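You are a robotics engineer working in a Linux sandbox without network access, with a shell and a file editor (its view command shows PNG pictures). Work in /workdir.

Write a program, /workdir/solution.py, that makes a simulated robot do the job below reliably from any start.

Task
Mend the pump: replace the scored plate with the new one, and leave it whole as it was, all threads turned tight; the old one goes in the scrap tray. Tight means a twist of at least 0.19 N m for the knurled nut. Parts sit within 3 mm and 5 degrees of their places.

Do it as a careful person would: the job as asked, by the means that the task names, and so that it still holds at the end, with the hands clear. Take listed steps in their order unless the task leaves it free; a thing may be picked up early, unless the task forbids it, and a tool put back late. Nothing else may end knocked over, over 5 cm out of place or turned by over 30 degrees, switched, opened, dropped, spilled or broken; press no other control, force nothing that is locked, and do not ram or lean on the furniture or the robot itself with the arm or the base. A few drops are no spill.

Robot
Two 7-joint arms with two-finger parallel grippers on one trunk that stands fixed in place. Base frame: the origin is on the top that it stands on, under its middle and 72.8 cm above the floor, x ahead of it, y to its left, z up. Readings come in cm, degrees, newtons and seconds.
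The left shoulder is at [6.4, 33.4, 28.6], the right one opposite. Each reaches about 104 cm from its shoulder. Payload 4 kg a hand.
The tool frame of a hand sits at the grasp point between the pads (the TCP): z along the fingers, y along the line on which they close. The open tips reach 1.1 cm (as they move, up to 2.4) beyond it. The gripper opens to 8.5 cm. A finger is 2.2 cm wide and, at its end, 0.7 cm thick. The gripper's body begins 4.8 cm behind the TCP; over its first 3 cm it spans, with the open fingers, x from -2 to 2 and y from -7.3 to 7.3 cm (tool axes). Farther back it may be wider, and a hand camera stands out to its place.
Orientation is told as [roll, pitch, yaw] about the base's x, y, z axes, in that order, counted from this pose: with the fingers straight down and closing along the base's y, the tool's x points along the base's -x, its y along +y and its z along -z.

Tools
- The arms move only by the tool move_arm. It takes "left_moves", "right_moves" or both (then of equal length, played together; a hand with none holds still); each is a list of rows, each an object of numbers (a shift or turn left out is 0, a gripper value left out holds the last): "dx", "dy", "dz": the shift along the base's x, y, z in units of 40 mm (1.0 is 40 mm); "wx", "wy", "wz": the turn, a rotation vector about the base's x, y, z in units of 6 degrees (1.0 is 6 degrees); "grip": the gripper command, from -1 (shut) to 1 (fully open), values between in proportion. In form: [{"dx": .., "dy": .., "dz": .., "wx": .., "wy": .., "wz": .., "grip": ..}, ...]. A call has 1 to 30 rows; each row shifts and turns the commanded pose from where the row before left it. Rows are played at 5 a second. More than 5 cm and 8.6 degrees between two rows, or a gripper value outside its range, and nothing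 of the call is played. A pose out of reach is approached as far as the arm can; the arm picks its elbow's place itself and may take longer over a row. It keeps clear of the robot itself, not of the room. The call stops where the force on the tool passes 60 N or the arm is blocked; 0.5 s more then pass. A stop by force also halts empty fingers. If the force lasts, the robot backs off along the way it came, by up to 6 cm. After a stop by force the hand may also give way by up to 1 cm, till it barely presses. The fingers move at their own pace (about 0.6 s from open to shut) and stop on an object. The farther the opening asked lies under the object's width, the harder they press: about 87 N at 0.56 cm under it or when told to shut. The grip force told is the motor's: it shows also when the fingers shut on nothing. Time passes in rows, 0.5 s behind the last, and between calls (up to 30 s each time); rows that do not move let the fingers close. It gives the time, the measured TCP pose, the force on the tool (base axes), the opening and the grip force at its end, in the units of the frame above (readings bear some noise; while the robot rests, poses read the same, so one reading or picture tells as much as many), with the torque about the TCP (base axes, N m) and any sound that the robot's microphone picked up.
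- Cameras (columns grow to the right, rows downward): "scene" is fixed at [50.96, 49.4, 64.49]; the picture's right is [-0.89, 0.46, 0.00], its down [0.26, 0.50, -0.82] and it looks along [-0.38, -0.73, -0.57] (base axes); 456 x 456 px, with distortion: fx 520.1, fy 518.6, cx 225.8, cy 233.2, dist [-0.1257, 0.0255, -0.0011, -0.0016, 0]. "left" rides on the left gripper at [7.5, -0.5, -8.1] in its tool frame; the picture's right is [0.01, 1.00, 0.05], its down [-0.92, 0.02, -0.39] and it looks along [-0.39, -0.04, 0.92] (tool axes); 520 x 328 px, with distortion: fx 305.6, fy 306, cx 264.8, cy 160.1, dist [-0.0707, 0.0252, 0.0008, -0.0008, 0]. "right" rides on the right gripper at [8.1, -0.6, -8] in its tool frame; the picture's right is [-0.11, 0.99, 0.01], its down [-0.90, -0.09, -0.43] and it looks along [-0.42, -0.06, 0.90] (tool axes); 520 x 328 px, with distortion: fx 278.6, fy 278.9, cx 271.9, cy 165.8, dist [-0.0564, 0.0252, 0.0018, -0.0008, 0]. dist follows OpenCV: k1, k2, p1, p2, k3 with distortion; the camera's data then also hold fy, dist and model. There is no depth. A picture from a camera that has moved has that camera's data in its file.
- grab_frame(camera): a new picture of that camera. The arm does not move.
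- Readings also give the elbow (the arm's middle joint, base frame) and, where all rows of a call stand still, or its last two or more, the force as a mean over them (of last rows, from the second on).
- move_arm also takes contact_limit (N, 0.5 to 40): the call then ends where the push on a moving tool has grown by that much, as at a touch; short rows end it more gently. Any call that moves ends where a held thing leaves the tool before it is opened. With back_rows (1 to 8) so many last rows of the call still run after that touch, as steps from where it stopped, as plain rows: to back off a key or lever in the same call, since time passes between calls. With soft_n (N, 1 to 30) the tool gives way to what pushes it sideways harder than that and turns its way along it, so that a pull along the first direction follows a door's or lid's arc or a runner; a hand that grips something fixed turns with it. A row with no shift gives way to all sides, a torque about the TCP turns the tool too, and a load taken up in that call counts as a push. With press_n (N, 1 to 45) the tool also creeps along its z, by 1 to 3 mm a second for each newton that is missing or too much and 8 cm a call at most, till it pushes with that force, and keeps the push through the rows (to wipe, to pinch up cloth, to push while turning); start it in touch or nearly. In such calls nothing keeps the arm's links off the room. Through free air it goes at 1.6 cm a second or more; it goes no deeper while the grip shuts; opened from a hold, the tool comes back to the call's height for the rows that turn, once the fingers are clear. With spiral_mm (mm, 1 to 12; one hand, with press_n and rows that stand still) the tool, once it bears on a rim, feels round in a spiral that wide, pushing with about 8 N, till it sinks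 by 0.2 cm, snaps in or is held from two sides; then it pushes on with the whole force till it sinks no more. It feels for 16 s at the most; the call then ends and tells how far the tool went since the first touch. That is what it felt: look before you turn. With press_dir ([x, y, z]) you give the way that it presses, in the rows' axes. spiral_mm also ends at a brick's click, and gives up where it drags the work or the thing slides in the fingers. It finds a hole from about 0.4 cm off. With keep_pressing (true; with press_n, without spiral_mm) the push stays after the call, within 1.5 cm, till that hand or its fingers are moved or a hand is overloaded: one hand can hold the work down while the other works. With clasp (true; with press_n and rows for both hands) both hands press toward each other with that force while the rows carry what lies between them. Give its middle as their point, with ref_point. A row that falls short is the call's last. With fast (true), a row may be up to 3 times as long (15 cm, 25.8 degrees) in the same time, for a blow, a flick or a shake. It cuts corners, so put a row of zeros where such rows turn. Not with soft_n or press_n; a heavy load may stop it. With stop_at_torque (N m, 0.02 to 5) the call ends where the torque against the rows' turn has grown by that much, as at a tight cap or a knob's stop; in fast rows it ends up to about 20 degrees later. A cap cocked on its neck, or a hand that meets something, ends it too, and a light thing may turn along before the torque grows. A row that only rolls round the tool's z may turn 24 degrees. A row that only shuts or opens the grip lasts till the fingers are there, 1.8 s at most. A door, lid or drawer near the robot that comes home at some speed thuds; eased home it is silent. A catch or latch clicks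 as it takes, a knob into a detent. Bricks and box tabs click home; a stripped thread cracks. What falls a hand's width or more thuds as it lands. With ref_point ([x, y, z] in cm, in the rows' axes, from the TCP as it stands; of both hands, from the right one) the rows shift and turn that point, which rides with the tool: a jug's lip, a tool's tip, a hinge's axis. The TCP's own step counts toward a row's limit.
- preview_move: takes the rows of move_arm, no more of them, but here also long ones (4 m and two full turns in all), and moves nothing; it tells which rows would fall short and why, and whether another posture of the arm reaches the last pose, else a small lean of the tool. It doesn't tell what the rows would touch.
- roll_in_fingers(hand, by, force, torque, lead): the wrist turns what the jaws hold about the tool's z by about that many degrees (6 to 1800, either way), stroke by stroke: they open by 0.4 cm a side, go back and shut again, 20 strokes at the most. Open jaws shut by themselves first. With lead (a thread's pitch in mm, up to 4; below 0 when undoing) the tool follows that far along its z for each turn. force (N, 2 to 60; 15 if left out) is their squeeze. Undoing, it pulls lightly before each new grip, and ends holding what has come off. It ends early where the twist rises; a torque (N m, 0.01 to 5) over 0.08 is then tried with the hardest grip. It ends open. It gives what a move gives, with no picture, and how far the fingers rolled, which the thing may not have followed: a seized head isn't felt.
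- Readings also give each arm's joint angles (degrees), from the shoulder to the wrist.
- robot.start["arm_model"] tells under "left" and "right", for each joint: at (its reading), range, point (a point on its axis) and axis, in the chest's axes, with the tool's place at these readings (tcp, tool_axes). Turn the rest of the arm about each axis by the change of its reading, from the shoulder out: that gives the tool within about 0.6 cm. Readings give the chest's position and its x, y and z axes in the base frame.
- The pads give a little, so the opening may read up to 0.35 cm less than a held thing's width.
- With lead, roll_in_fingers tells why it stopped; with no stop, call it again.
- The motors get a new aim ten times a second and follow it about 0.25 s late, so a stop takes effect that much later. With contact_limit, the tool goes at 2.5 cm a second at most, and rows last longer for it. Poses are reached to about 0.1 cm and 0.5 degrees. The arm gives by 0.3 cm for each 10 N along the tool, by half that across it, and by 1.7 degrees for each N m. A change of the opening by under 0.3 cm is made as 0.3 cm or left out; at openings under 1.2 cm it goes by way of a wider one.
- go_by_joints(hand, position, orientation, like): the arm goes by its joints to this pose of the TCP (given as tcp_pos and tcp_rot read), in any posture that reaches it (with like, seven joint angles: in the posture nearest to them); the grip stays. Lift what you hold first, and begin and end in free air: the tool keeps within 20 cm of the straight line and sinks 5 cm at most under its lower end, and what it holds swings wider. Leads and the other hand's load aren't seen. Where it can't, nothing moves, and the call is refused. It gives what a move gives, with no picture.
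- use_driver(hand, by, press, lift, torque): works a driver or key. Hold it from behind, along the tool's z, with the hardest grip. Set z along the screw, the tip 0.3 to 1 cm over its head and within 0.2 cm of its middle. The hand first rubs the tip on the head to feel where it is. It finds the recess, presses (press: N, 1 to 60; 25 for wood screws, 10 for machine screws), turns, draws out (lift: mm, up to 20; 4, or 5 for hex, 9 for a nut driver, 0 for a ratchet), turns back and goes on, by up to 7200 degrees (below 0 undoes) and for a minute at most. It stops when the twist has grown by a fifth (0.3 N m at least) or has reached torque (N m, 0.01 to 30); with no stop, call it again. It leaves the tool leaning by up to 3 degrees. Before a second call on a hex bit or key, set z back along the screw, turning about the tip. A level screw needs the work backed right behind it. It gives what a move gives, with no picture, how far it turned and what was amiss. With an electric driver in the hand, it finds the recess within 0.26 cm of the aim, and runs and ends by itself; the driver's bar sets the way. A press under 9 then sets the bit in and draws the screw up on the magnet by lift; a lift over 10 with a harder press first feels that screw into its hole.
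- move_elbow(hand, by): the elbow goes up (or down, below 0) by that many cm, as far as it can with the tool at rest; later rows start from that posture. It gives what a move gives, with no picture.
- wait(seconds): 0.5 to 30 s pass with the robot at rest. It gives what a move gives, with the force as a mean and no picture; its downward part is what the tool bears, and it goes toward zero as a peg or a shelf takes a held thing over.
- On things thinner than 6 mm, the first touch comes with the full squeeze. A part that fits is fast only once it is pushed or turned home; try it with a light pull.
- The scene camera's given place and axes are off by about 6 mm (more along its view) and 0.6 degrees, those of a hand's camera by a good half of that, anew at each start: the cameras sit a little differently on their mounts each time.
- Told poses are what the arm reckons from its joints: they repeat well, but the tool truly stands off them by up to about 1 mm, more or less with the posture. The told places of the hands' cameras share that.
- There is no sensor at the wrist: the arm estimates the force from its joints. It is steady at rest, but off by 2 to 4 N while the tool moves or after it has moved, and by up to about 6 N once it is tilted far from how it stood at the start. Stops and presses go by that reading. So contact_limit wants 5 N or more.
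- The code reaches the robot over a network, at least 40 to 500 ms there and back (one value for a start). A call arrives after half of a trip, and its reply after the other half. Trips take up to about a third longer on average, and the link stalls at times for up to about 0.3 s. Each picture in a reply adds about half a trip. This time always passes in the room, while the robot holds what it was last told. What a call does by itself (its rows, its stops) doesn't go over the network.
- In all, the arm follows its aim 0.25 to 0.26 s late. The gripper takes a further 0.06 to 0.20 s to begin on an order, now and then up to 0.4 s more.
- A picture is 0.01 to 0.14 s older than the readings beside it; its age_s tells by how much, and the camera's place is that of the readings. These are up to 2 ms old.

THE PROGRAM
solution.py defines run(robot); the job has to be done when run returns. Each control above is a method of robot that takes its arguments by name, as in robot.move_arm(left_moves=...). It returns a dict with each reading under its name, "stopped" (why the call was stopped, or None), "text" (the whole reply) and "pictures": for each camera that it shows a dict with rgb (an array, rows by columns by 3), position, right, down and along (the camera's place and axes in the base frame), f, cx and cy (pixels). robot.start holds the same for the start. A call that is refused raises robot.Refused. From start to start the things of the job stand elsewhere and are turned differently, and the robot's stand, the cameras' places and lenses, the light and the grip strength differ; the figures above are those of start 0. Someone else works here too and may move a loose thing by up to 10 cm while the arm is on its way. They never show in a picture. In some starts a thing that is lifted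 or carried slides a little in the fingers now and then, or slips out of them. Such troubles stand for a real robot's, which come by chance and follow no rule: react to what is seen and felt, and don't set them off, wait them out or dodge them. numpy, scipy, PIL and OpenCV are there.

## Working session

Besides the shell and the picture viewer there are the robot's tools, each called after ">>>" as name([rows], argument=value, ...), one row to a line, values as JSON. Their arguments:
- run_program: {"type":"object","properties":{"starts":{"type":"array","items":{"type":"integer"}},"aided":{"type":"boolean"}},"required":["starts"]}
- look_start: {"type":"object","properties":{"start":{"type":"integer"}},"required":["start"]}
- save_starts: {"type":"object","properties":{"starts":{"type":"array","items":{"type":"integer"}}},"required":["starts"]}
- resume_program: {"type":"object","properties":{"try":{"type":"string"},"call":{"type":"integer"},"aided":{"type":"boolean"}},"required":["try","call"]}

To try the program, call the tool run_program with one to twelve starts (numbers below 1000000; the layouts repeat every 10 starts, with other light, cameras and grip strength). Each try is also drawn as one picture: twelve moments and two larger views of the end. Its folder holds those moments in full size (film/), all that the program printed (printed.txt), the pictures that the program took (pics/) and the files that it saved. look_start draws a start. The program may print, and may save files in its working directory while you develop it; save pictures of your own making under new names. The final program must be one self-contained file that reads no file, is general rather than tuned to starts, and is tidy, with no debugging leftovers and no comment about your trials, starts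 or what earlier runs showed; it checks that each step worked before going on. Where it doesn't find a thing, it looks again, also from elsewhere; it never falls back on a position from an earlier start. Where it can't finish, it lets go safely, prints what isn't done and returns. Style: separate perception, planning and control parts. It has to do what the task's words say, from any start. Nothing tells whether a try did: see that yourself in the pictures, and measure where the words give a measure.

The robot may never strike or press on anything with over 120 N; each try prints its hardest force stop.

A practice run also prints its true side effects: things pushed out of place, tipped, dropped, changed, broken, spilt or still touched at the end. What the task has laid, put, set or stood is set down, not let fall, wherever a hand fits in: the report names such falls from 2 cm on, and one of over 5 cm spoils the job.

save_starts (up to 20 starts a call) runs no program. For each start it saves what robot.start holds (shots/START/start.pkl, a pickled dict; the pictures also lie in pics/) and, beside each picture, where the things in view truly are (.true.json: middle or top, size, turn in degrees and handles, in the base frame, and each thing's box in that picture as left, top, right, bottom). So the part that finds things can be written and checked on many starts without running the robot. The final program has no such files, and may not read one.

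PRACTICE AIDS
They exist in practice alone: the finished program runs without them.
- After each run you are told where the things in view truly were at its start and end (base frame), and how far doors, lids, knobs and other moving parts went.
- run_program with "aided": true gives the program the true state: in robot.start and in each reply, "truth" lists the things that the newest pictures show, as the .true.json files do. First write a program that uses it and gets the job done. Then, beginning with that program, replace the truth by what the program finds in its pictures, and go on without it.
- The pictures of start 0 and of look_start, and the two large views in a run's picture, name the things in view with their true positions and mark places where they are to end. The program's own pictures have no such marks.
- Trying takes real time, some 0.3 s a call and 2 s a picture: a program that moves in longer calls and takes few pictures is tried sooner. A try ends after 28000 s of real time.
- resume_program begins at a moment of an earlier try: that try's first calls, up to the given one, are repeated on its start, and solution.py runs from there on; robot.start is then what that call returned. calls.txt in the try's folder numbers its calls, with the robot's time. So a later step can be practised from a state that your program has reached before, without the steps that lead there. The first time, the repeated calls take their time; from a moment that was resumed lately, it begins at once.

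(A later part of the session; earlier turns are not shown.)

```bash
cd /workdir && cat src/p5_control.py
```

```text
# ======================================================================================
# Control
# ======================================================================================

class Mishap(Exception):
    """A step did not work, and may be tried anew."""


class OutOfReach(Mishap):
    """The arm has no way to a pose, and stays in free air."""


READY, FOLDED = (9.5, 71.6, 98.9), (-8.0, 40.0, 60.0)  # the bends of shoulder, elbow and wrist
STILL = {"dx": 0.0}
# The camera's side, its distance, and how far beside the pump it is aimed.
CALIBRATION_LOOKS = [(-135, 21, 2), (-90, 33, -11), (-45, 21, -4), (45, 21, 4), (90, 33, 11), (135, 21, -2)]


def rows_through(poses):
    steps = [np.r_[(end - start)[:3, 3] / 4, rotation_between(start, end) / 6] for start, end in zip(poses, poses[1:])]
    return [dict(zip(("dx", "dy", "dz", "wx", "wy", "wz"), step.tolist())) for step in steps]


def paced(way, pace, turn_pace=8.0, most=None):
    """Poses along the way, one for each row. Downward it goes slowly enough for a stop by force to be gentle."""
    legs = list(zip(way, way[1:]))
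    times = np.cumsum([0] + [max(*np.divide(difference(start, end), (pace, turn_pace)), (start - end)[2, 3] / 1.2, 1e-6)
                             for start, end in legs])
    count = min(int(np.ceil(times[-1])), most or np.inf)
    marks = np.interp(np.linspace(0, times[-1], count + 1), times, np.arange(len(way)))
    return [between(*legs[int(mark)], [mark % 1])[0] for mark in marks[:-1]] + [way[-1]]


class Arm:
    """One arm with its gripper and its camera."""

    def __init__(self, robot, hand):
        self.robot, self.hand = robot, hand
        self.read(robot.start)
        self.mount = inverse(self.pose) @ View(robot.start["pictures"][hand]).pose
        self.azimuth = bearing(self.pose[:2, 3] - COLUMNS[hand])  # a direction in which it is known to have room
        self.sense = np.sign(robot.start["arm_model"][hand]["axis"][0][2])
        self.white, self.correction, self.level = None, np.eye(4), None
        self.loaded, self.pressed = False, 0.0

    def read(self, reply):
        position, angles, self.opening, self.squeeze, moment, self.joints = (
            reply[f"{self.hand}_{name}"]
            for name in ("tcp_pos", "tcp_rot", "grip_width", "gripper_force", "moment", "joint angles"))
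        self.pose = frame(Rotation.from_euler("xyz", angles, degrees=True).as_matrix() * [-1, 1, -1], position)
        self.twist = moment[2]

    def look(self):
        picture = self.robot.grab_frame(camera=self.hand)["pictures"][self.hand]
        return View(picture, self.white, self.correction, self.pose, self.opening)

    def wait(self, seconds):
        self.read(self.robot.wait(seconds=seconds))

    def stand(self, bends):
        """Go by the joints into a posture high above the bench. The robot doesn't always find the way at once."""
        pitches = np.cumsum(bends)
        up, out = np.array([UPPER_ARM, FOREARM, WRIST_TO_TCP]) @ direction(pitches)
        pose = (shift(*COLUMNS[self.hand], SHOULDER_LEVEL) @ turn(z=self.azimuth) @ shift(out, 0, up)
                @ turn(y=pitches[2] - 180) @ FINGERS_DOWN)
        for twist in (0, 10, -10, 25, -25):
            angles = Rotation.from_matrix((pose @ turn(z=-twist))[:3, :3] * [-1, 1, -1]).as_euler("xyz", degrees=True)
            like = np.array([self.sense * self.azimuth, bends[0], 0, bends[1], 0, bends[2], self.sense * twist])
            with contextlib.suppress(self.robot.Refused):
                return self.read(self.robot.go_by_joints(hand=self.hand, position=pose[:3, 3].tolist(),
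                                                         orientation=angles.tolist(), like=like.tolist()))
        raise Mishap(f"the {self.hand} arm finds no way to its posture")

    def play(self, rows, **options):
        """Play rows. Tells whether they ran to their end."""
        for first in range(0, len(rows), 30):
            reply = self.robot.move_arm(**{f"{self.hand}_moves": rows[first:first + 30]}, **options)
            self.read(reply)
            if self.loaded and (self.squeeze < 3 or "left the tool" in (reply["stopped"] or "")):
                self.loaded = False
                raise Mishap("a part slipped out of the fingers")
            if reply["stopped"]:
                self.pressed = 0.0
                return False
        return True

    def grip(self, opening):
        """Move the fingers, and stop pressing. Tells by how much the twist on the tool fell as they moved."""
        before = self.twist
        self.play([{"grip": float(2 * opening / FULLY_OPEN - 1)}, STILL])
        fall = before - self.twist
        if self.pressed:
            self.press(-self.pressed)
        return fall

    def can_follow(self, way):
        rows = rows_through(paced(way, 3.0, most=30))
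        return "fall short" not in self.robot.preview_move(**{f"{self.hand}_moves": rows})["text"]

    def follow(self, way, pace, turn_pace=8.0, **options):
        return self.play(rows_through(paced(way, pace, turn_pace)) + [STILL], **options)

    def go(self, target, pace=1.2, within=0.06):
        """Go straight to a pose, and make up for what is missed."""
        for _ in range(3):
            distance, angle = difference(self.pose, target)
            if distance < within and angle < 7 * within:
                return
            if not self.follow([self.pose, target], pace):
                raise Mishap("the arm was stopped")
        if difference(self.pose, target)[0] > within + 0.3:
            raise Mishap("the arm fell short")

    def feel_to(self, target, pace=0.3):
        """Go straight to a pose, or till something is in the way. Tells how far off it stays."""
        while True:
            before = self.pose
            arrived = self.follow([self.pose, target], pace, contact_limit=9)
            if arrived or difference(before, target)[0] - difference(self.pose, target)[0] < 0.12:
                return difference(self.pose, target)[0]

    def ease_to(self, target, slack, spin):
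        """Slide a held part along its pins to a pose, wriggling it where it catches. Tells whether it got there."""
        for width in (0.1, 0.13, 0.2, 0.28, 0.2):
            if self.feel_to(target, 0.4) < slack + width:
                return True
            phases = np.arange(0, 721, 45)
            swell = np.sin(np.radians(phases / 4)) ** 2
            x, y = 1.3 * width * swell * direction(phases).T
            pivot = shift(*self.pose[:3, 3])
            wriggle = (shift(x, y, np.clip((target - self.pose)[2, 3], -0.25, 0.15)) @ pivot
                       @ turn(z=spin * width * swell * np.sin(np.radians(1.5 * phases))) @ inverse(pivot) @ self.pose)
            self.play(rows_through([self.pose, *wriggle]))
        return False

    def roll(self, angle, turn_pace=8.4, **options):
        """Turn the tool about its own axis, anticlockwise from above. Tells whether it went all the way."""
        return self.follow(self.pose @ turn(z=-np.linspace(0, angle, 4)), 1.0, turn_pace, **options)

    def press(self, depth):
        """Aim the tool lower than it can go; the arm gives, and so presses with about 33 N for each cm."""
        self.pressed += depth
        self.play([{"dz": -depth / 4}])

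    def lift_elbow(self):
        """Rolling the tool swings the elbow out to the side; bring it back up if it is far out."""
        if abs(self.joints[2]) > 25:
            self.read(self.robot.move_elbow(hand=self.hand, by=15))


class Mover:
    """Moves one hand at a time about the bench, and looks at things with it."""

    def __init__(self, robot):
        self.robot = robot
        self.arms = {hand: Arm(robot, hand) for hand in COLUMNS}
        self.arm = None  # the one in use; the other is folded out of its way
        self.held, self.grasp = None, None
        self.scene = Scene()
        self.planner = Planner(self.scene)
        self.overviews = []
        self.pump_seen_by = None  # the arm that has seen the pump since it was last touched

    @property
    def load(self):
        return apply(inverse(self.grasp), self.held.shape.hull) if self.held else NO_LOAD

    def unfold(self, hand):
        if self.arm is not self.arms[hand]:
            if self.arm:
                self.withdraw()
                self.arm.stand(FOLDED)
            self.arm = self.arms[hand]
            self.arm.stand(READY)

    def use(self, hand):
        self.unfold(hand)
        if self.arm.level is None:
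            self.calibrate()
        self.scene.level = self.arm.level

    def withdraw(self):
        place = COLUMNS[self.arm.hand] + 38 * direction(self.arm.azimuth)
        self.travel(shift(*place, 42) @ turn(z=self.arm.azimuth) @ FINGERS_DOWN)

    def above(self, tool, opening=None):
        return Terrain(self.scene).above(tool, opening or self.arm.opening, self.load, wary=False)

    def travel(self, goal, within=0.3):
        """Go to a pose in free air."""
        arm = self.arm
        way = Terrain(self.scene).route(arm.hand, arm.pose, goal, arm.opening, self.load)
        arm.lift_elbow()
        if way is None or not arm.can_follow(way):
            self.planner.refused.append((arm.hand, goal))
            raise OutOfReach("the arm has no way to where it is needed")
        if not arm.follow(way, 2.0 if self.held else 3.0):
            raise Mishap("the arm was stopped")
        arm.go(goal, within=within)

    def look(self):
        for view in self.overviews:
            view.forget()
        if self.held:
            self.held.pose = self.arm.pose @ inverse(self.grasp)
        return self.arm.look()

    def look_at(self, target, distance, facing=None):
        arm = self.arm
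        for _ in range(5):
            cost, tool = self.planner.viewpoint(arm.hand, arm.pose, arm.mount, self.load, target, distance, facing)
            if not np.isfinite(cost):
                break
            with contextlib.suppress(OutOfReach):
                self.travel(tool)
                if not self.held and arm.opening < FULLY_OPEN - 0.5:
                    arm.grip(FULLY_OPEN)
                return self.look()
        raise OutOfReach("the arm can't get a look")

    def hand_to_see(self, target):
        def cost(arm):
            look = self.planner.viewpoint(arm.hand, arm.pose, arm.mount, NO_LOAD, target, 25)[0]
            return look + self.planner.CHANGE_OF_HANDS * (arm is not self.arm)
        return min(self.arms.values(), key=cost).hand

    def survey(self):
        """Look all round from high up, with each hand in turn, and map the bench."""
        for arm in self.arms.values():
            arm.go(shift(z=max(38 - arm.pose[2, 3], 0)) @ arm.pose, 3.0, 1.0)
            arm.stand(READY)
            arm.stand(FOLDED)
        views = [View(self.robot.grab_frame(camera="scene")["pictures"]["scene"])]
        views[0].white = white_of(views)
        for arm in self.arms.values():
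            arm.stand(READY)
            for angle in (-135, 90, 90, 90):
                arm.roll(angle)
                views.append(arm.look())
            arm.roll(-135)
            arm.stand(FOLDED)
            arm.white = white_of(views[-4:])
            for view in views[-4:]:
                view.white = arm.white
        self.arm, self.overviews = None, views
        self.scene.map_bench(views, [])

    def feel_bench(self):
        """The bench's height as the hand in use reckons it."""
        arm = self.arm
        tool = self.planner.bare_spot(arm.hand, arm.pose)
        arm.grip(3.0)
        self.travel(shift(z=2.5) @ tool)
        if arm.feel_to(shift(z=-2.5) @ tool) < 0.3:
            raise Mishap("the bench wasn't felt")
        level = arm.pose[2, 3] - fingertip(arm.opening)
        arm.go(shift(z=3) @ arm.pose, within=0.3)
        return level

    def calibrate(self):
        """Find how the camera of the hand in use sits, by looks all round the pump; at first, the pump's size too."""
        arm, scene = self.arm, self.scene
        first = all(other.level is None for other in self.arms.values())
        scene.level = self.feel_bench()
        scene.move_pump(scene.on_bench(scene.pump.pose))
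        views = []
        for side, distance, aside in CALIBRATION_LOOKS:
            facing = bearing(scene.pump.centre[:2] - COLUMNS[arm.hand]) + side
            views.append(self.look_at(scene.pump.centre + at_height(aside * direction(facing + 90), 0), distance, facing))
        self.overviews += views
        sightings = scene.pump_sightings(views)
        if len(sightings) >= 4:
            arm.correction, pose, size = calibrate(sightings, scene.assembly, scene.on_bench(sightings[0][1]), 0.04 * first)
            scene.resize(size)
            scene.stand_pump(pose)
        elif first:
            scene.forget_pump()
            raise Mishap("the pump wasn't seen from enough sides")
        arm.level, self.pump_seen_by = scene.level, None

    def check_pump(self, view):
        """Make sure of the pump's pose by this view; if it doesn't show the pump, by further looks."""
        scene = self.scene
        facings = [None, *heading(scene.pump.pose) + np.array([0, 90, 180, 270])]
        further = (self.look_at(scene.pump.centre, 28, facing) for facing in facings)
        if view and scene.spot_pump(view):
            self.pump_seen_by = self.arm
        elif any(map(scene.spot_pump, further)):
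            self.pump_seen_by = self.arm
            if view:
                raise Mishap("the pump wasn't where it was expected")
        else:
            raise Mishap("the pump isn't to be seen")

    def find_pump(self):
        scene = self.scene
        hints = scene.sightings(scene.assembly, self.overviews, scene.level, np.arange(0, 360, 10))[:4]
        for pose in hints + [shift(*place, scene.level) for place in scene.bench.stations([25, 0])]:
            target = pose[:3, 3] + 4 * UP
            self.unfold(self.hand_to_see(target))
            view = self.look_at(target, 30)
            scene.stand_pump(scene.on_bench(pose))
            match = scene.match_pump(view, 14, np.arange(0, 360, 8), FREE)
            if match.support > SURE and tilt(match.pose) < 8 and abs(match.pose[2, 3]) < 5:
                scene.stand_pump(scene.on_bench(match.pose))
                scene.map_bench(self.overviews + [view], scene.things())
                return
            scene.forget_pump()
        raise Mishap("the pump isn't to be seen")

    def find_tray(self):
        scene = self.scene
        hinted = scene.tray.pose is not None or scene.spot_tray(self.overviews)
        for place in [scene.tray.centre[:2]] * 2 if hinted else scene.bench.stations(scene.pump.centre):
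            target = np.append(place, scene.level + TRAY_HEIGHT)
            self.use(self.hand_to_see(target))
            self.overviews.append(self.look_at(target, 32))
            if scene.spot_tray(self.overviews[-1:]):
                return
        scene.tray.pose = None
        raise Mishap("the scrap tray isn't to be seen")

    def find(self, part):
        """Look for a part: where it was last or seems to be, and then all over the bench."""
        scene = self.scene
        if part.pose is None:
            hints = scene.sightings(part.shape, self.overviews, scene.level + 1, np.arange(0, 180, 10))[:4]
        else:
            hints = [part.pose]
        for pose in itertools.chain(hints, self.sweep(part, (hints + [scene.pump.pose])[0][:3, 3])):
            guess = replace(part, pose=pose)
            with contextlib.suppress(OutOfReach):
                self.use(self.hand_to_see(guess.centre))
                view = self.look_at(guess.centre, 22)
                if scene.spot(guess, view):
                    part.pose, part.state = guess.pose, guess.state
                    self.overviews.append(view)
                    return
        raise Mishap(f"the {part.name} isn't to be seen")

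    def sweep(self, part, near):
        """Look over the bench, outward from a point. Yields the poses where the part seems to be."""
        for place in self.scene.bench.stations(near):
            guess = replace(part, pose=shift(*place, self.scene.level))
            with contextlib.suppress(OutOfReach):
                self.use(self.hand_to_see(guess.centre))
                match = best_of(self.scene.candidates(guess, self.look_at(guess.centre, 30), 18))
                if match.support > HINTED:
                    yield match.pose


class Fitter(Mover):
    """Handles the pump's parts."""

    def attempt(self, step, *arguments):
        """Do a step, anew after each mishap. Raises the last mishap if it never works."""
        for left in reversed(range(10)):
            try:
                self.recover()
                return step(*arguments)
            except (Mishap, self.robot.Refused):
                if not left:
                    raise

    def recover(self):
        """Take note of a dropped part, and bring the hand up into free air."""
        arm, part = self.arm, self.held
        if part and not arm.loaded:
            self.scene.drop(part, arm.pose @ inverse(self.grasp))
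            self.held = self.pump_seen_by = None
            arm.wait(2.0)
        if arm and not self.held and (part or arm.squeeze > 3):
            arm.grip(min(arm.opening + 1.2, FULLY_OPEN))
        if arm:
            self.rise()

    def rise(self, least=0.0):
        """Lift the hand and its load clear of the things; where the other arm bars that, a little away from it."""
        arm = self.arm
        target = self.above(shift(z=least) @ arm.pose)
        if difference(arm.pose, target)[0] < 0.3:
            return
        away = shift(*unit(arm.pose[:2, 3] + COLUMNS[arm.hand] - sum(COLUMNS.values())))
        if self.held:
            if not any(arm.ease_to(pose, 0.4, self.held.wriggle) for pose in (target, away @ target)):
                raise Mishap(f"the {self.held.name} doesn't come free")
            return
        try:
            arm.go(target, within=0.3)
        except Mishap:
            arm.go(away @ target, within=0.5)

    def see(self, part, within=np.inf):
        """Look at a part from here, where it should not be farther off than given."""
        view, before = self.look(), part.pose
        if difference(part.pose, self.scene.seat_of(part))[0] < 3:
            self.check_pump(view)
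        if not self.scene.spot(part, view):
            part.state = "lost"
            raise Mishap(f"the {part.name} isn't where it was")
        if length(apply(part.pose, part.shape.hull) - apply(before, part.shape.hull)).max() > within:
            raise Mishap(f"the {part.name} has moved")

    def close_on(self, part, grasp, hardest=False):
        """Bring the fingers down round a part, guided by sight, and close them."""
        arm = self.arm
        tool = part.pose @ grasp
        opening = Terrain(self.scene, [part]).opening_at(tool, part.width)
        hover = shift(z=max(self.above(tool, opening)[2, 3] - tool[2, 3], 3.5))
        self.travel(hover @ tool)
        arm.grip(opening)
        for within, lift in ((2.0, hover), (0.6, np.eye(4))):
            before = part.pose
            self.see(part, within)
            tool = carried_along(part, before, tool)
            arm.go(lift @ tool)
            blocked = lift is hover and arm.feel_to(tool, 0.5) > 0.3
            if blocked:
                self.planner.refused.append((arm.hand, tool))
                raise Mishap(f"the fingers didn't get round the {part.name}")
        self.pump_seen_by = None if part.state == "seated" else self.pump_seen_by
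        arm.grip(0 if hardest else part.width - 0.5)
        if arm.squeeze < 5 or abs(arm.opening - part.width) > 0.45:
            raise Mishap(f"the fingers didn't close on the {part.name}")

    def take_up(self, part):
        self.held, self.grasp, part.state = part, inverse(part.pose) @ self.arm.pose, "held"
        self.arm.loaded = True

    def check_hold(self, view):
        if not self.scene.spot_held(self.held, view, self.arm.pose):
            raise Mishap(f"the {self.held.name} isn't to be seen in the fingers")
        self.grasp = inverse(self.held.pose) @ self.arm.pose

    def pick(self, part, move):
        self.use(move.hand)
        if move.place == "seat" and self.pump_seen_by is not self.arm:
            self.check_pump(None)
        if part.is_nut and part.state == "seated":
            self.unscrew(part)
        else:
            self.close_on(part, move.grasp)
            self.scene.note_spin(part)
            self.take_up(part)
        self.rise()
        self.check_hold(self.look())

    def put(self, part, move):
        arm = self.arm
        if move.place == "seat":
            if self.pump_seen_by is not arm:
                self.check_pump(None)
            self.travel(self.above(part.twin_near(self.scene.seat_of(part), move.goal) @ self.grasp))
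            self.insert(part)
        else:
            self.travel(self.above(move.goal @ self.grasp))
            self.check_hold(self.look())
            tool = move.goal @ self.grasp
            arm.go(self.above(tool), within=0.2)
            if arm.feel_to(shift(z=-0.12) @ tool) > 0.6:
                self.scene.note_obstacle(part, move.goal)
                raise Mishap(f"something is in the way of the {part.name}")
        self.let_go(part)
        self.rise(3.5)
        self.see(part)

    def insert(self, part):
        """Lower the held part into its seat; a nut, onto the start of its thread."""
        arm, scene = self.arm, self.scene
        view = self.look()
        self.check_hold(view)
        if part.is_round or not scene.shows_pump(view):
            self.check_pump(view)
        tool = part.twin_near(scene.seat_of(part), part.pose) @ self.grasp
        entry = shift(z=part.design.entry * part.scale - part.seat[2, 3] + 0.3) @ tool
        arm.go(shift(z=arm.pose[2, 3] - tool[2, 3]) @ tool, within=0.2)
        self.pump_seen_by = None
        if arm.feel_to(entry, 0.5) < 0.3:
            arm.go(entry)
            end, slack = (0.4, 0.45) if part.is_nut else (-0.08, 0.12)
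            if arm.ease_to(shift(z=end) @ tool, slack, part.wriggle):
                return
        raise Mishap(f"the {part.name} doesn't go into its seat")

    def let_go(self, part):
        arm = self.arm
        part.pose, part.state = arm.pose @ inverse(self.grasp), "loose"
        self.held, arm.loaded = None, False
        arm.grip(Terrain(self.scene, [part]).opening_at(arm.pose, part.width))

    def bring(self, part, place):
        """Bring a part to its seat, into the tray or onto the bench, from wherever it is."""
        for _ in range(10):
            if part.state == "lost":
                self.find(part)
            if self.scene.is_at(part, place):
                return
            move = self.planner.move(part, place, self.arm.hand, self.grasp if self.held else None)
            if not np.isfinite(move.cost):
                part.state = "lost" if part.state == "loose" else part.state
                raise Mishap(f"no hand can move the {part.name}")
            (self.put if self.held else self.pick)(part, move)
        raise Mishap(f"the {part.name} doesn't stay where it is put")

    def slide_pump(self, goal):
        """Slide the closed pump over the bench, unless it stands near the goal already."""
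        scene = self.scene
        distance, angle = difference(scene.pump.pose, scene.on_bench(goal))
        terrain = Terrain(scene, [scene.pump, *scene.parts_that_are("seated")])
        move = self.planner.slide(terrain, scene.on_bench(goal), self.arm.hand)
        if (distance < 1.2 and angle < 8) or not np.isfinite(move.cost):
            return
        self.use(move.hand)
        self.close_on(scene.parts["cover"], move.grasp)
        self.arm.go(scene.on_bench(goal) @ inverse(scene.pump.pose) @ self.arm.pose, 0.5, 0.3)
        scene.move_pump(scene.on_bench(goal))
        self.recover()
        self.check_pump(self.look())
        if difference(scene.pump.pose, goal)[0] > 1.2:
            raise Mishap("the pump didn't slide along")

    def grip_nut(self, nut, way, hardest):
        """Grip a nut at the start of a stroke, anticlockwise (1) or clockwise (-1). Gives the stroke's angle."""
        arm = self.arm
        tools = self.planner.strokes(Terrain(self.scene, [nut]), arm.hand, nut, nut.pose)[::way]
        if len(tools) < 8:
            raise Mishap(f"there is no room to turn the {nut.name}")
        if difference(arm.pose, tools[0])[0] > 1:
            self.close_on(nut, inverse(nut.pose) @ tools[0], hardest)
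        else:
            arm.grip(nut.width + 0.9)
            if abs(arm.joints[2]) > 58:
                arm.roll(twist_of(arm.hand, tools[len(tools) // 2]) - twist_of(arm.hand, arm.pose))
                arm.lift_elbow()
            arm.roll(twist_of(arm.hand, tools[0]) - twist_of(arm.hand, arm.pose))
            before = nut.pose
            self.see(nut, 1.0)
            arm.go(carried_along(nut, before, tools[0]))
            arm.grip(0 if hardest else nut.width - 0.45)
        return 6.0 * (len(tools) - 1)

    def turn_nut(self, nut, angle, turn_pace=8.4, **options):
        """Turn the gripped nut. Tells whether the pump stayed behind, as it should."""
        self.arm.roll(angle, turn_pace, **options)
        before = self.scene.pump.pose
        self.see(nut)
        return np.sign(angle) * heading(self.scene.pump.pose @ inverse(before)) < 3 + 0.015 * abs(angle)

    def unscrew(self, nut):
        """Undo a nut till it rises no more and is seen to come off its stud, and keep hold of it."""
        for depth in (0.4, 0.7, 1.0, 1.3):
            self.grip_nut(nut, 1, True)
            self.arm.press(depth)
            if self.turn_nut(nut, 15, 4):
                break
        else:
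            raise Mishap(f"the {nut.name} doesn't turn")
        highest, idle = -np.inf, 0
        for _ in range(60):
            stroke = self.grip_nut(nut, 1, False)
            if self.scene.rise_of(nut) > highest + 0.06:
                highest, idle = self.scene.rise_of(nut), 0
            self.turn_nut(nut, stroke, stop_at_torque=1.0)
            idle += stroke
            if idle > 560:
                if self.comes_off(nut):
                    return
                idle = 0
        raise Mishap(f"the {nut.name} doesn't come off")

    def comes_off(self, nut):
        """Lift the gripped nut a little. If the pump comes along, let it down again."""
        arm, low = self.arm, self.arm.pose
        self.take_up(nut)
        arm.follow([low, shift(z=0.9) @ low], 0.3)
        if self.scene.pump_stands_flat(self.look()):
            return True
        arm.go(low, 0.3)
        self.let_go(nut)
        self.see(nut)
        return False

    def screw_down(self, nut):
        """Run a nut down its stud till it is about a turn from its seat."""
        self.bring(nut, "seat")
        for _ in range(60):
            free = 360 * (self.scene.rise_of(nut) - 0.1) / THREAD_PITCH
            if free < 60:
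                return
            stroke = self.grip_nut(nut, -1, False)
            self.arm.press(0.25)
            if not self.turn_nut(nut, -min(stroke, free), stop_at_torque=0.5) and self.scene.rise_of(nut) < 0.25:
                return
        raise Mishap(f"the {nut.name} doesn't run down its stud")

    def tighten(self, nut):
        """Turn a nut by short steps, with the pump pressed onto the bench, till it is measured to be tight.

        The wrist's reading drifts as the arm moves, so the twist is measured by its fall as the fingers let go.
        """
        arm = self.arm
        self.screw_down(nut)
        depth, twists = 0.5, []
        for _ in range(12):
            stroke = self.grip_nut(nut, -1, True)
            arm.press(depth)
            readings = [0.0] * 5
            while len(readings) < 5 + stroke // 10 and np.mean(readings[-2:]) < 0.42 and np.mean(readings[-6:]) < 0.33:
                if not self.turn_nut(nut, -10, 4):
                    depth = min(depth + 0.25, 1.2)
                    break
                readings.append(arm.twist)
            twists.append(arm.grip(nut.width + 0.9))
            if any(np.mean(twists[-count:]) > TIGHT + 0.17 / np.sqrt(count) for count in range(1, len(twists) + 1)):
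                break
        else:
            raise Mishap(f"the {nut.name} doesn't get tight")
        self.rise(3.5)
        self.see(nut)
        if self.scene.rise_of(nut) > 0.15:
            raise Mishap(f"the {nut.name} stays high on its stud")


def carried_along(part, before, tool):
    """The tool's pose at a part that has moved from a pose; a round part's spin doesn't matter."""
    pose = part.pose
    if part.is_round:
        pose = pose @ turn(z=heading(inverse(pose) @ before))
    return pose @ inverse(before) @ tool
```

```bash
cd /workdir && cat src/p6_job.py && cat src/p3_scene.py
```

```text
# ======================================================================================
# The job
# ======================================================================================

TIGHT = 0.19  # N m
STRIP_ORDER = ["coupling", "first nut", "second nut", "cover", "seal plate", "idler gear", "drive gear", "gear case"]


class Repair(Fitter):
    """The steps of the repair."""

    def __init__(self, robot):
        super().__init__(robot)
        self.home = self.station = None

    def find_things(self):
        scene = self.scene
        if scene.pump.pose is None:
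            self.find_pump()
        self.use(self.planner.station().hand or self.arm.hand)
        self.home = scene.pump.pose
        self.find_tray()
        new_plate = scene.parts["new plate"]
        self.find(new_plate)
        new_plate.pose = new_plate.twin_near(new_plate.pose, scene.pump.pose)
        scene.map_bench(self.overviews, scene.things([new_plate]))

    def set_up(self):
        """Stand the pump where one hand can work on it, and keep room on the bench for its parts."""
        self.station = self.planner.station()
        if not np.isfinite(self.station.cost):
            self.station = Move(0, self.arm.hand, goal=self.home)
        self.take_station()
        self.reserve_room(self.station.hand)

    def reserve_room(self, hand):
        """The parts that can roll get the best places, unless that leaves no room for a plate."""
        places = {"scored plate": "tray", "new plate": "seat"}
        errands = [(part, places.get(name, "bench")) for name, part in self.scene.parts.items()]
        if not self.planner.reserve(sorted(errands, key=lambda errand: not errand[0].is_round), hand):
            self.planner.reserve([errand for errand in errands if not errand[0].is_round], hand)

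    def take_station(self):
        self.slide_pump(self.station.goal)
        self.use(self.station.hand)

    def take_off(self, part):
        if part.is_nut and not self.held:
            self.take_station()
        self.bring(part, "bench")
        self.planner.reserved.pop(part, None)

    def scrap(self, part):
        if not self.held and self.scene.tray.pose is None:
            self.find_tray()
        self.bring(part, "tray")
        self.find_tray()
        if not self.scene.is_at(part, "tray"):
            raise Mishap(f"the {part.name} isn't in the tray")

    def fit(self, part):
        self.planner.reserved.clear()
        self.bring(part, "seat")
        if part.is_nut:
            self.take_station()
            self.tighten(part)

    def steps(self):
        parts = self.scene.parts
        return [
            ("look round", self.survey),
            ("find the pump, the scrap tray and the new plate", self.find_things),
            ("make room for the work", self.set_up),
            *[(f"take off the {name}", self.take_off, parts[name]) for name in STRIP_ORDER],
            ("put the scored plate in the scrap tray", self.scrap, parts["scored plate"]),
            *[(f"fit the {name}", self.fit, parts[name]) for name in ["new plate", *reversed(STRIP_ORDER)]],
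            ("stand the pump where it stood", lambda: self.slide_pump(self.home)),
            ("draw the hand back", self.withdraw),
        ]

    def give_up(self):
        """Set down what is held, on the bench or else right here, and draw the hand back."""
        with contextlib.suppress(Mishap, self.robot.Refused):
            if self.held:
                self.attempt(self.bring, self.held, "bench")
        with contextlib.suppress(Mishap, self.robot.Refused):
            if self.held:
                self.arm.feel_to(shift(z=-self.arm.pose[2, 3]) @ self.arm.pose)
                self.let_go(self.held)
        with contextlib.suppress(Mishap, self.robot.Refused):
            if self.arm:
                self.attempt(self.withdraw)


def run(robot):
    repair = Repair(robot)
    steps = repair.steps()
    for done, (_, *step) in enumerate(steps):
        try:
            repair.attempt(*step)
        except (Mishap, robot.Refused) as trouble:
            repair.give_up()
            print(f"Stopped, as {trouble}. Not done: " + "; ".join(words for words, *_ in steps[done:]) + ".")
            return
    print("The pump is mended.")
def calibrate(sightings, shape, pose, leeway):
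    """Find how a camera truly sits, from the poses that a shape seems to have in its views.

    The shape stands upright near the pose, at the pose's height. The leeway is how far its size
    may be off. Gives the camera's correction, the shape's true pose and its relative size.
    """
    marks = [view.edges_of(shape, seen)[:, 0] for view, seen in sightings]
    pixels = [view.project(apply(seen, points)) for (view, seen), points in zip(sightings, marks)]

    def unpack(values):
        values = values * [0.3, 0.3, 0.4, 0.5, 0.5, 0.5, 1, 1, 3, leeway]
        return nudged(np.eye(4), values), shift(*values[6:8]) @ pose @ turn(z=values[8]), 1 + values[9]

    def misfit(values):
        correction, true_pose, size = unpack(values)
        gaps = [view.project(apply(true_pose, size * points), view.told_pose @ correction) - seen
                for (view, _), points, seen in zip(sightings, marks, pixels)]
        return np.concatenate([values, *[8 * gap.ravel() / np.sqrt(len(gap)) for gap in gaps]])

    return unpack(least_squares(misfit, np.zeros(10)).x)


class Map:
    """The cells of all maps of the bench."""
    STEP = 0.4
    PLACES = lattice(np.arange(-50, 100, STEP), np.arange(-115, 115, STEP))
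    SIZE = PLACES.shape[:2]

    @staticmethod
    def cells(points):
        return tuple(np.clip((points[..., k] - Map.PLACES[0, 0, k]) / Map.STEP + 0.5, 0, Map.SIZE[k] - 1).astype(int)
                     for k in (0, 1))

    @staticmethod
    def paint(layer, corners, value):
        cv2.fillConvexPoly(layer, cv2.convexHull(np.stack(Map.cells(corners)[::-1], -1).astype(np.int32)), value)

    @staticmethod
    def distance_to(mask):
        return distance_to(mask) * Map.STEP

    @staticmethod
    def relief(things, level):
        """The height of the topmost of the things at each cell."""
        layer = np.full(Map.SIZE, level, np.float32)
        bodies = [apply(thing.pose, prism.corners) for thing in things for prism in thing.shape.solids]
        for corners in sorted(bodies, key=lambda body: body[:, 2].max()):
            Map.paint(layer, corners, float(corners[:, 2].max()))
        return layer


class BenchMap:
    """Where the bench ends, and where something unknown stands on it."""

    def __init__(self):
        self.inside = np.ones(Map.SIZE, bool)
        self.looks, self.plain = np.zeros(Map.SIZE), np.zeros(Map.SIZE)

    @property
    def cluttered(self):
        return self.plain <= 0.4 * self.looks + 0.3

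    @property
    def free(self):
        opened = ndimage.binary_opening(self.inside & ~self.cluttered, np.ones((5, 5)))
        return large_patches(opened, 60 / Map.STEP ** 2)

    @property
    def heights(self):
        """How high the clutter may rise: a small patch gently from its rim, a broad one sheer."""
        plain = large_patches(ndimage.binary_opening(~self.cluttered, np.ones((5, 5))), 60 / Map.STEP ** 2)
        depth = Map.distance_to(plain)
        broad = ~plain & (Map.distance_to(Map.distance_to(plain | ~self.inside) > 7.5) < 13)
        return np.where(Map.distance_to(broad) < 1, 30, ~plain * np.minimum(1.5 + 1.8 * depth, 30)).astype(np.float32)

    def add(self, view, level, things):
        """Take in a view; near and steep looks count most, and what the known things hide not at all."""
        open_sight = view.clear.copy()
        for thing in things:
            if view.sees(apply(thing.pose, thing.shape.hull)).any():
                for prism in thing.shape.solids:
                    view.blot(open_sight, apply(thing.pose, prism.corners), 15)
        places = at_height(Map.PLACES, level)
        cells, distance = view.cells(places), length(places - view.eye)
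        weight = open_sight[cells] * (distance < 2 * (view.eye[2] - level)) * (60 / np.maximum(distance, 30)) ** 2
        self.looks += weight
        self.plain += weight * view.plain[cells]
        view.forget()

    def declare(self, things, margin, plain):
        mask = Map.distance_to(Map.relief(things, -np.inf) > -np.inf) <= margin
        self.looks[mask], self.plain[mask] = 8, 8 * plain

    def stations(self, near):
        """Places to look at for a search of the bench, the nearest first."""
        places = near[:2] + disc_of_points(90, 20)
        return places[Map.distance_to(self.free)[Map.cells(places)] < 7]

    def find_borders(self, views, level, anchors):
        """Find the rectangle of long straight edges round the anchors, which are on the bench."""
        places = Map.PLACES[::3, ::3]
        points = at_height(places, level)
        tones = np.array([np.log(cv2.GaussianBlur(view.image, (0, 0), 2.5)[view.cells(points)] + 0.1) for view in views])
        unseen = ndimage.binary_dilation([~view.sees(points) for view in views], np.ones((1, 3, 3)))
        slopes = np.array([np.ma.median(np.ma.array(slope, mask=np.repeat(unseen[..., None], 3, 3)), 0).filled(0)
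                           for slope in np.gradient(tones, axis=(1, 2))])
        normals = direction(np.arange(360))
        offsets = (anchors @ normals.T).max(0) + 4
        lengths = []
        for normal, offset in zip(normals, offsets):
            across, along = (length(np.tensordot(way, slopes, 1)) for way in (normal, normal[::-1] * [1, -1]))
            beyond = (places @ normal - offset) / (3 * Map.STEP)
            votes = beyond[(across > 0.009) & (across > 3 * along) & (beyond > 0)]
            lengths.append(3 * Map.STEP * np.bincount(votes.astype(int), minlength=1))
        first = np.reshape([found.max() for found in lengths], (4, 90)).sum(0).argmax()
        for side in range(first, 360, 90):
            borders = 3 * Map.STEP * np.flatnonzero(lengths[side] > max(30, 0.7 * lengths[side].max()))
            self.inside &= Map.PLACES @ normals[side] < offsets[side] + (borders[0] if len(borders) else 5)


@dataclass(eq=False)
class Thing:
    name: str
    shape: Shape = None
    pose: np.ndarray = None

    @property
    def centre(self):
        return apply(self.pose, self.shape.middle[None])[0]


ROBOT = Thing("robot", Shape(TRUNK), np.eye(4))


@dataclass(eq=False)
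class Part(Thing):
    design: Design = None
    scale: float = 1.0
    state: str = "seated"  # or "loose", "held", "lost"
    spin: float = 0.0  # how it was turned in its seat

    @property
    def is_round(self):
        return bool(self.design.tipped)

    @property
    def is_nut(self):
        return self.design.prisms is NUT

    @property
    def width(self):
        return self.design.width * self.scale

    @property
    def wriggle(self):
        """By how many degrees it is wriggled for each cm that it is moved to and fro."""
        return 50 if self.is_round else 6

    @property
    def seat(self):
        return frame(self.design.seat[:3, :3], self.design.seat[:3, 3] * self.scale) @ turn(z=self.spin)

    def twins(self, pose):
        """The poses in which it looks the same as in this one, which comes first."""
        return pose @ turn(z=np.arange(0, 360, self.design.period))

    def twin_near(self, pose, other):
        return min(self.twins(pose), key=lambda twin: difference(twin, other)[1])


# How far a pose may be off in a fit: along x, y and z, and about them.
FLAT = (0.5, 0.5, 0.02, 0, 0, 5)
FREE = (0.7, 0.7, 0.7, 10, 10, 10)
# The support from which a match is worth a closer look, is believed, is believed of a small stray part,
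# and needs no rival tried.
HINTED, SEEN, CLEAR, SURE = 0.2, 0.33, 0.42, 0.48


class Scene:
    """What is known of the things on the bench."""

    def __init__(self):
        self.level, self.scale = 0.0, 1.0
        self.bench = BenchMap()
        self.pump, self.tray = Thing("pump"), Thing("scrap tray")
        self.parts = {name: Part(name, design=design) for name, design in DESIGNS.items()}
        self.parts["new plate"].state = "lost"
        self.assemblies = {}
        self.resize(1.0)

    def resize(self, factor):
        self.scale *= factor
        self.assemblies.clear()
        self.pump.shape = Shape([prism.scaled(self.scale) for prism in PUMP_BASE])
        for part in self.parts.values():
            part.scale, part.shape = self.scale, Shape([prism.scaled(self.scale) for prism in part.design.prisms])

    def parts_that_are(self, *states):
        return [part for part in self.parts.values() if part.state in states]

    def things(self, without=()):
        """All that stands in a known place."""
        things = [self.pump, self.tray, *self.parts_that_are("seated", "loose")]
        return [thing for thing in things if thing.pose is not None and thing not in without]

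    def around(self, pose, without):
        """The things that may hide something at this pose."""
        near = [thing for thing in self.things() if length(thing.centre - pose[:3, 3]) < thing.shape.radius + 9]
        return [thing for thing in near + self.parts_that_are("held") if thing not in without]

    @property
    def over_pump(self):
        """The parts that may hide the pump, but don't sit in it."""
        return [part for part in self.parts_that_are("loose", "held") if length((part.centre - self.pump.centre)[:2]) < 7
                or part.state == "held"]

    @property
    def assembly(self):
        """The pump with what sits in it, as one shape."""
        seated = tuple(self.parts_that_are("seated"))
        if seated not in self.assemblies:
            prisms = [prism.placed(part.seat) for part in seated for prism in part.shape.prisms]
            self.assemblies[seated] = Shape(self.pump.shape.prisms + prisms)
        return self.assemblies[seated]

    def map_bench(self, views, things):
        """Map the bench anew, with these things known to stand on it."""
        things, self.bench = [ROBOT, *things], BenchMap()
        anchors = np.vstack([*COLUMNS.values(), *[thing.centre[:2] for thing in things]])
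        self.bench.find_borders([view for view in views if view.eye[2] > 45], self.level, anchors)
        for view in views:
            self.bench.add(view, self.level, things)
        self.bench.declare(things, 1.0, True)

    def note_obstacle(self, part, pose):
        """Something unknown kept the part from coming down at this pose."""
        self.bench.declare([replace(part, pose=pose)], 0, False)

    def note_spin(self, part):
        """Keep how a round part is turned in its seat, so that it goes back the same."""
        if part.is_round and part.state == "seated":
            part.spin = heading(inverse(self.pump.pose @ part.design.seat) @ part.pose)
            self.assemblies.clear()

    def drop(self, part, pose):
        """Take a part to have fallen straight down from this pose."""
        seat = self.seat_of(part)
        level = Map.relief(self.things([part]), self.level)[Map.cells(pose[:3, 3])]
        if length((pose - seat)[:2, 3]) < 0.3:
            level = seat[2, 3] + THREAD_LENGTH * part.is_nut
        part.pose, part.state = shift(z=level - pose[2, 3]) @ pose, "lost"

    def on_bench(self, pose):
        return shift(*pose[:2, 3], self.level) @ turn(z=heading(pose))

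    def stand_pump(self, pose):
        """Take the pump to stand here, with its parts in their seats."""
        self.pump.pose = pose
        for part in self.parts_that_are("seated"):
            part.pose = pose @ part.seat

    def forget_pump(self):
        for thing in [self.pump, *self.parts_that_are("seated")]:
            thing.pose = None

    def move_pump(self, pose):
        motion = pose @ inverse(self.pump.pose)
        for thing in [self.pump, *self.parts_that_are("seated")]:
            thing.pose = motion @ thing.pose

    def seat_of(self, part):
        """Where the part belongs. The idler's teeth have to follow the drive gear's."""
        seat, drive = self.pump.pose @ part.seat, self.parts["drive gear"]
        if part.name == "idler gear" and drive.state == "seated":
            drive_seat = self.seat_of(drive)
            return seat @ turn(z=heading(inverse(drive.twin_near(drive.pose, drive_seat)) @ drive_seat))
        return seat

    def rise_of(self, part):
        return part.pose[2, 3] - self.seat_of(part)[2, 3]

    def is_in_seat(self, part):
        """Whether the part is home; a nut may still be high on its stud."""
        offset = part.pose[:2, 3] - self.seat_of(part)[:2, 3]
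        allowed = THREAD_LENGTH + 0.25 if part.is_nut else 0.25
        return length(offset) < 0.3 and abs(self.rise_of(part)) < allowed and tilt(part.pose) < 5

    def is_at(self, part, place):
        if place == "seat" or part.state != "loose":
            return place == "seat" and part.state == "seated"
        if place == "bench":
            apart = length(apply(self.pump.pose, self.pump.shape.hull) - apply(part.pose, part.shape.hull)[:, None])
            return tilt(part.pose) < 8 and part.pose[2, 3] < self.level + 0.5 and apart.min() > 1
        corners = apply(inverse(self.tray.pose) @ part.pose, part.shape.corners)
        return np.all(np.abs(corners) < self.tray.shape.corners.max(0))

    def sightings(self, shape, views, level, yaws):
        """Poses where several distant views seem to show a shape, the likeliest first."""
        places = at_height(Map.PLACES[::3, ::3], level)
        seen = np.array([view.sees(places + UP) for view in views])
        votes = (seen & np.array([view.colours[shape.colour][view.cells(places + UP)] >= 1 for view in views])).sum(0)
        places = places[distance_to((votes >= 2) & (votes > 0.3 * seen.sum(0))) < 3.5]
        matches = []
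        for view in views:
            matches += [fit(shape, pose, [view], (1, 1, 0.05, 3, 3, 5), reach=7)
                        for pose in search(shape, view, places, turn(z=yaws), 3 * Map.STEP, 2)]
            view.forget()

        def backing(match):
            return sum(other.support ** 3 for other in matches if difference(match.pose, other.pose)[0] < 4)

        poses = []
        for match in sorted(matches, key=lambda match: -backing(match) * match.support):
            if match.support > HINTED and all(difference(match.pose, pose)[0] > 6 for pose in poses):
                poses.append(match.pose)
        return poses

    def match_pump(self, view, radius, yaws, spread):
        """The best match of the whole pump near its known pose."""
        places = at_height(self.pump.pose[:2, 3] + disc_of_points(radius, 0.7), self.level)
        starts = search(self.assembly, view, places, turn(z=heading(self.pump.pose) + np.array(yaws)), 0.7, 2)
        return best_of(improved(Match(start, 0), self.assembly, view, spread, self.over_pump) for start in starts)

    def pump_sightings(self, views):
        """The pump's pose as each of the views shows it. While it is whole, they also tell which way round it is."""
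        found = [(view, self.match_pump(view, 3, (-4, 0, 4), FREE)) for view in views]
        found = [(view, match.pose) for view, match in found if match.support > SURE]
        ways = (0, 180) if self.parts["coupling"].state == "seated" else (0,)
        matches = max(([fit(self.assembly, pose @ turn(z=way), [view], FREE) for view, pose in found] for way in ways),
                      key=lambda group: sum(match.support for match in group))
        return [(view, match.pose) for (view, _), match in zip(found, matches)]

    def spot_pump(self, view):
        """Update the pump's pose. The parts have play, so the last word is the base's own edges'."""
        match = fit(self.assembly, self.on_bench(self.pump.pose), [view], FLAT, self.over_pump)
        if match.support < SURE:
            match = best_of([match, self.match_pump(view, 11, np.arange(-60, 61, 6), FLAT)])
        if match.support < SEEN:
            return False
        self.move_pump(match.pose)
        around = self.around(match.pose, [self.pump])
        self.move_pump(fit(self.pump.shape, match.pose, [view], (0.05, 0.05, 0.01, 0, 0, 0.3), around, 3).pose)
        return True

    def shows_pump(self, view):
        """Whether what little may show of the pump past a held plate is where it is expected."""
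        match = fit(self.assembly, self.pump.pose, [view], FLAT, self.over_pump)
        return match.support > HINTED and np.all(np.array(difference(match.pose, self.pump.pose)) < (0.15, 1))

    def pump_stands_flat(self, view):
        match = fit(self.assembly, self.pump.pose, [view], FREE, self.over_pump)
        return match.support > SEEN and np.all(np.array(difference(match.pose, self.pump.pose)) < (0.3, 1.5))

    def match_in_seat(self, part, view):
        """The best match of the part upright on its studs or its pin, at about its known height."""
        seat = self.seat_of(part)
        around = self.around(seat, [part])
        spins = [0] if part.is_nut or not part.is_round else np.arange(0, part.design.period, 9)
        rises = [0, -0.15, 0.15] if part.is_nut else [0]
        starts = [shift(*seat[:2, 3], part.pose[2, 3] + rise) @ turn(z=heading(part.twin_near(seat, part.pose)) + spin)
                  for spin in spins for rise in rises]
        spread = (0.02, 0.02, 0.3, 0, 0, 0) if part.is_nut else (0.1, 0.1, 0.03, 0, 0, 5)
        return best_of(fit(part.shape, start, [view], spread, around, 4) for start in starts)

    def match_loose(self, part, start, view):
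        """The match of the part from this pose on, if it can lie there; flat on the bench if that fits."""
        around = self.around(start, [part])
        match = improved(fit(part.shape, start, [view], FREE, around), part.shape, view, FREE, around)
        if tilt(match.pose) < 12 and abs(match.pose[2, 3] - self.level) < 1.2:
            ray = match.pose[:3, 3] - view.eye
            foot = shift(*ray * (self.level - match.pose[2, 3]) / ray[2]) @ match.pose
            flat = fit(part.shape, self.on_bench(foot), [view], FLAT, around)
            match = flat if flat.support > 0.9 * match.support else match
        there = replace(part, pose=match.pose)
        corners = apply(there.pose, part.shape.corners)
        under = Map.relief(around, self.level)[Map.cells(np.vstack([corners, there.centre]))].max()
        taken = any(length(other.centre - there.centre) < 1.8 and other.shape.colour == part.shape.colour
                    for other in around)
        return match if self.level - 1 < corners[:, 2].min() < under + 6 and not taken else best_of([])

    def candidates(self, part, view, radius):
        """Matches of the part in a view, however it lies, within the radius of its known place."""
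        step = 0.4 if part.is_round else 0.7
        places = part.centre[:2] + disc_of_points(radius, step)
        under = Map.relief(self.things([part]), self.level)[Map.cells(places)]
        starts = search(part.shape, view, at_height(places, under), resting_poses(part), step, 6)
        return [self.match_loose(part, start, view) for start in starts]

    def spot(self, part, view, radius=14):
        """Update the part's pose and state from a close view. Tells whether it was seen."""
        in_pump = length(part.pose[:2, 3] - self.seat_of(part)[:2, 3]) < 1
        match = self.match_in_seat(part, view) if in_pump else self.match_loose(part, part.pose, view)
        if match.support < (SEEN if part.state == "seated" else SURE):
            rival = best_of(self.candidates(part, view, radius))
            match = rival if rival.support > match.support + 0.03 else match
        seated = self.is_in_seat(replace(part, pose=match.pose))
        if match.support < (CLEAR if part.is_round and not seated else SEEN):
            return False
        part.pose, part.state = part.twin_near(match.pose, part.pose), "seated" if seated else "loose"
        return True

    def spot_held(self, part, view, tool):
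        """Update the pose of a part in the fingers, where it may have slid or swung. Tells whether it was seen."""
        pads = tool @ shift(z=fingertip(part.width) - part.design.pinch)
        spin = 0 if part.is_nut else 5 if part.is_round else 1
        match = fit(part.shape, part.pose, [view], (0.1, 0.1, 0.03, 0.2, 0.3, spin), pivot=pads)
        slides = [(0, 0, 0)] if match.support > SURE else itertools.product((0, -0.4, 0.4), (0, 0.4), (0, -8, 8))
        slid = best_of(fit(part.shape, pads @ shift(x, 0, z) @ turn(y=swing) @ inverse(pads) @ part.pose, [view],
                           (0.5, 0.1, 0.5, 2, 8, spin), reach=8, pivot=pads) for x, z, swing in slides)
        match = slid if slid.support > match.support + 0.04 else match
        if match.support > HINTED:
            part.pose = match.pose
        return match.support > HINTED

    def spot_tray(self, views):
        """Find the tray as the rectangle over which the views show red, both at its foot and at its rim."""
        levels = np.array([at_height(Map.PLACES, self.level + height) for height in (0, TRAY_HEIGHT)])
        seen = np.array([view.sees(levels).all(0) for view in views])
        red = (seen & np.array([ndimage.binary_fill_holes(view.colours["red"])[view.cells(levels)].all(0)
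                                for view in views])).sum(0)
        mask = ndimage.binary_opening(ndimage.binary_closing(red > 0.5 * seen.sum(0), np.ones((5, 5))), np.ones((3, 3)))
        found = []
        for outline in cv2.findContours(mask.astype(np.uint8), cv2.RETR_EXTERNAL, cv2.CHAIN_APPROX_SIMPLE)[0]:
            outline = Map.PLACES[outline[:, 0, 1], outline[:, 0, 0]].astype(np.float32)
            centre, sides, yaw = cv2.minAreaRect(outline)
            if 16 < max(sides) < 32 and 8 < min(sides) < 20 and cv2.contourArea(outline) > 0.6 * np.prod(sides):
                found.append((shift(*centre, self.level) @ turn(z=yaw + 90 * np.argmax(sides)), sorted(sides)[::-1]))
        if found:
            self.tray.pose, sides = min(found, key=lambda item: difference(item[0], self.pump.pose)[0])
            self.tray.shape = tray_shape(*sides)
        return bool(found)


def resting_poses(part):
    """The ways in which a part can lie on a level face, with its middle over the origin."""
    if part.is_round:
        spins = turn(z=np.arange(0, part.design.period, 15 if part.design.period < 100 else 30))
        tips = [turn(z=yaw) @ turn(y=tip) for yaw in range(0, 360, 15) for tip in part.design.tipped]
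        poses = np.vstack([spins, turn(x=180) @ spins, *[tip @ spins[::2] for tip in tips]])
    else:
        poses = turn(z=np.arange(0, 180, 6))
    return standing(part.shape, poses)


def standing(shape, attitudes):
    x, y, _ = apply(attitudes, shape.middle[None])[:, 0].T
    return shift(-x, -y, -apply(attitudes, shape.corners)[..., 2].min(1)) @ attitudes
```

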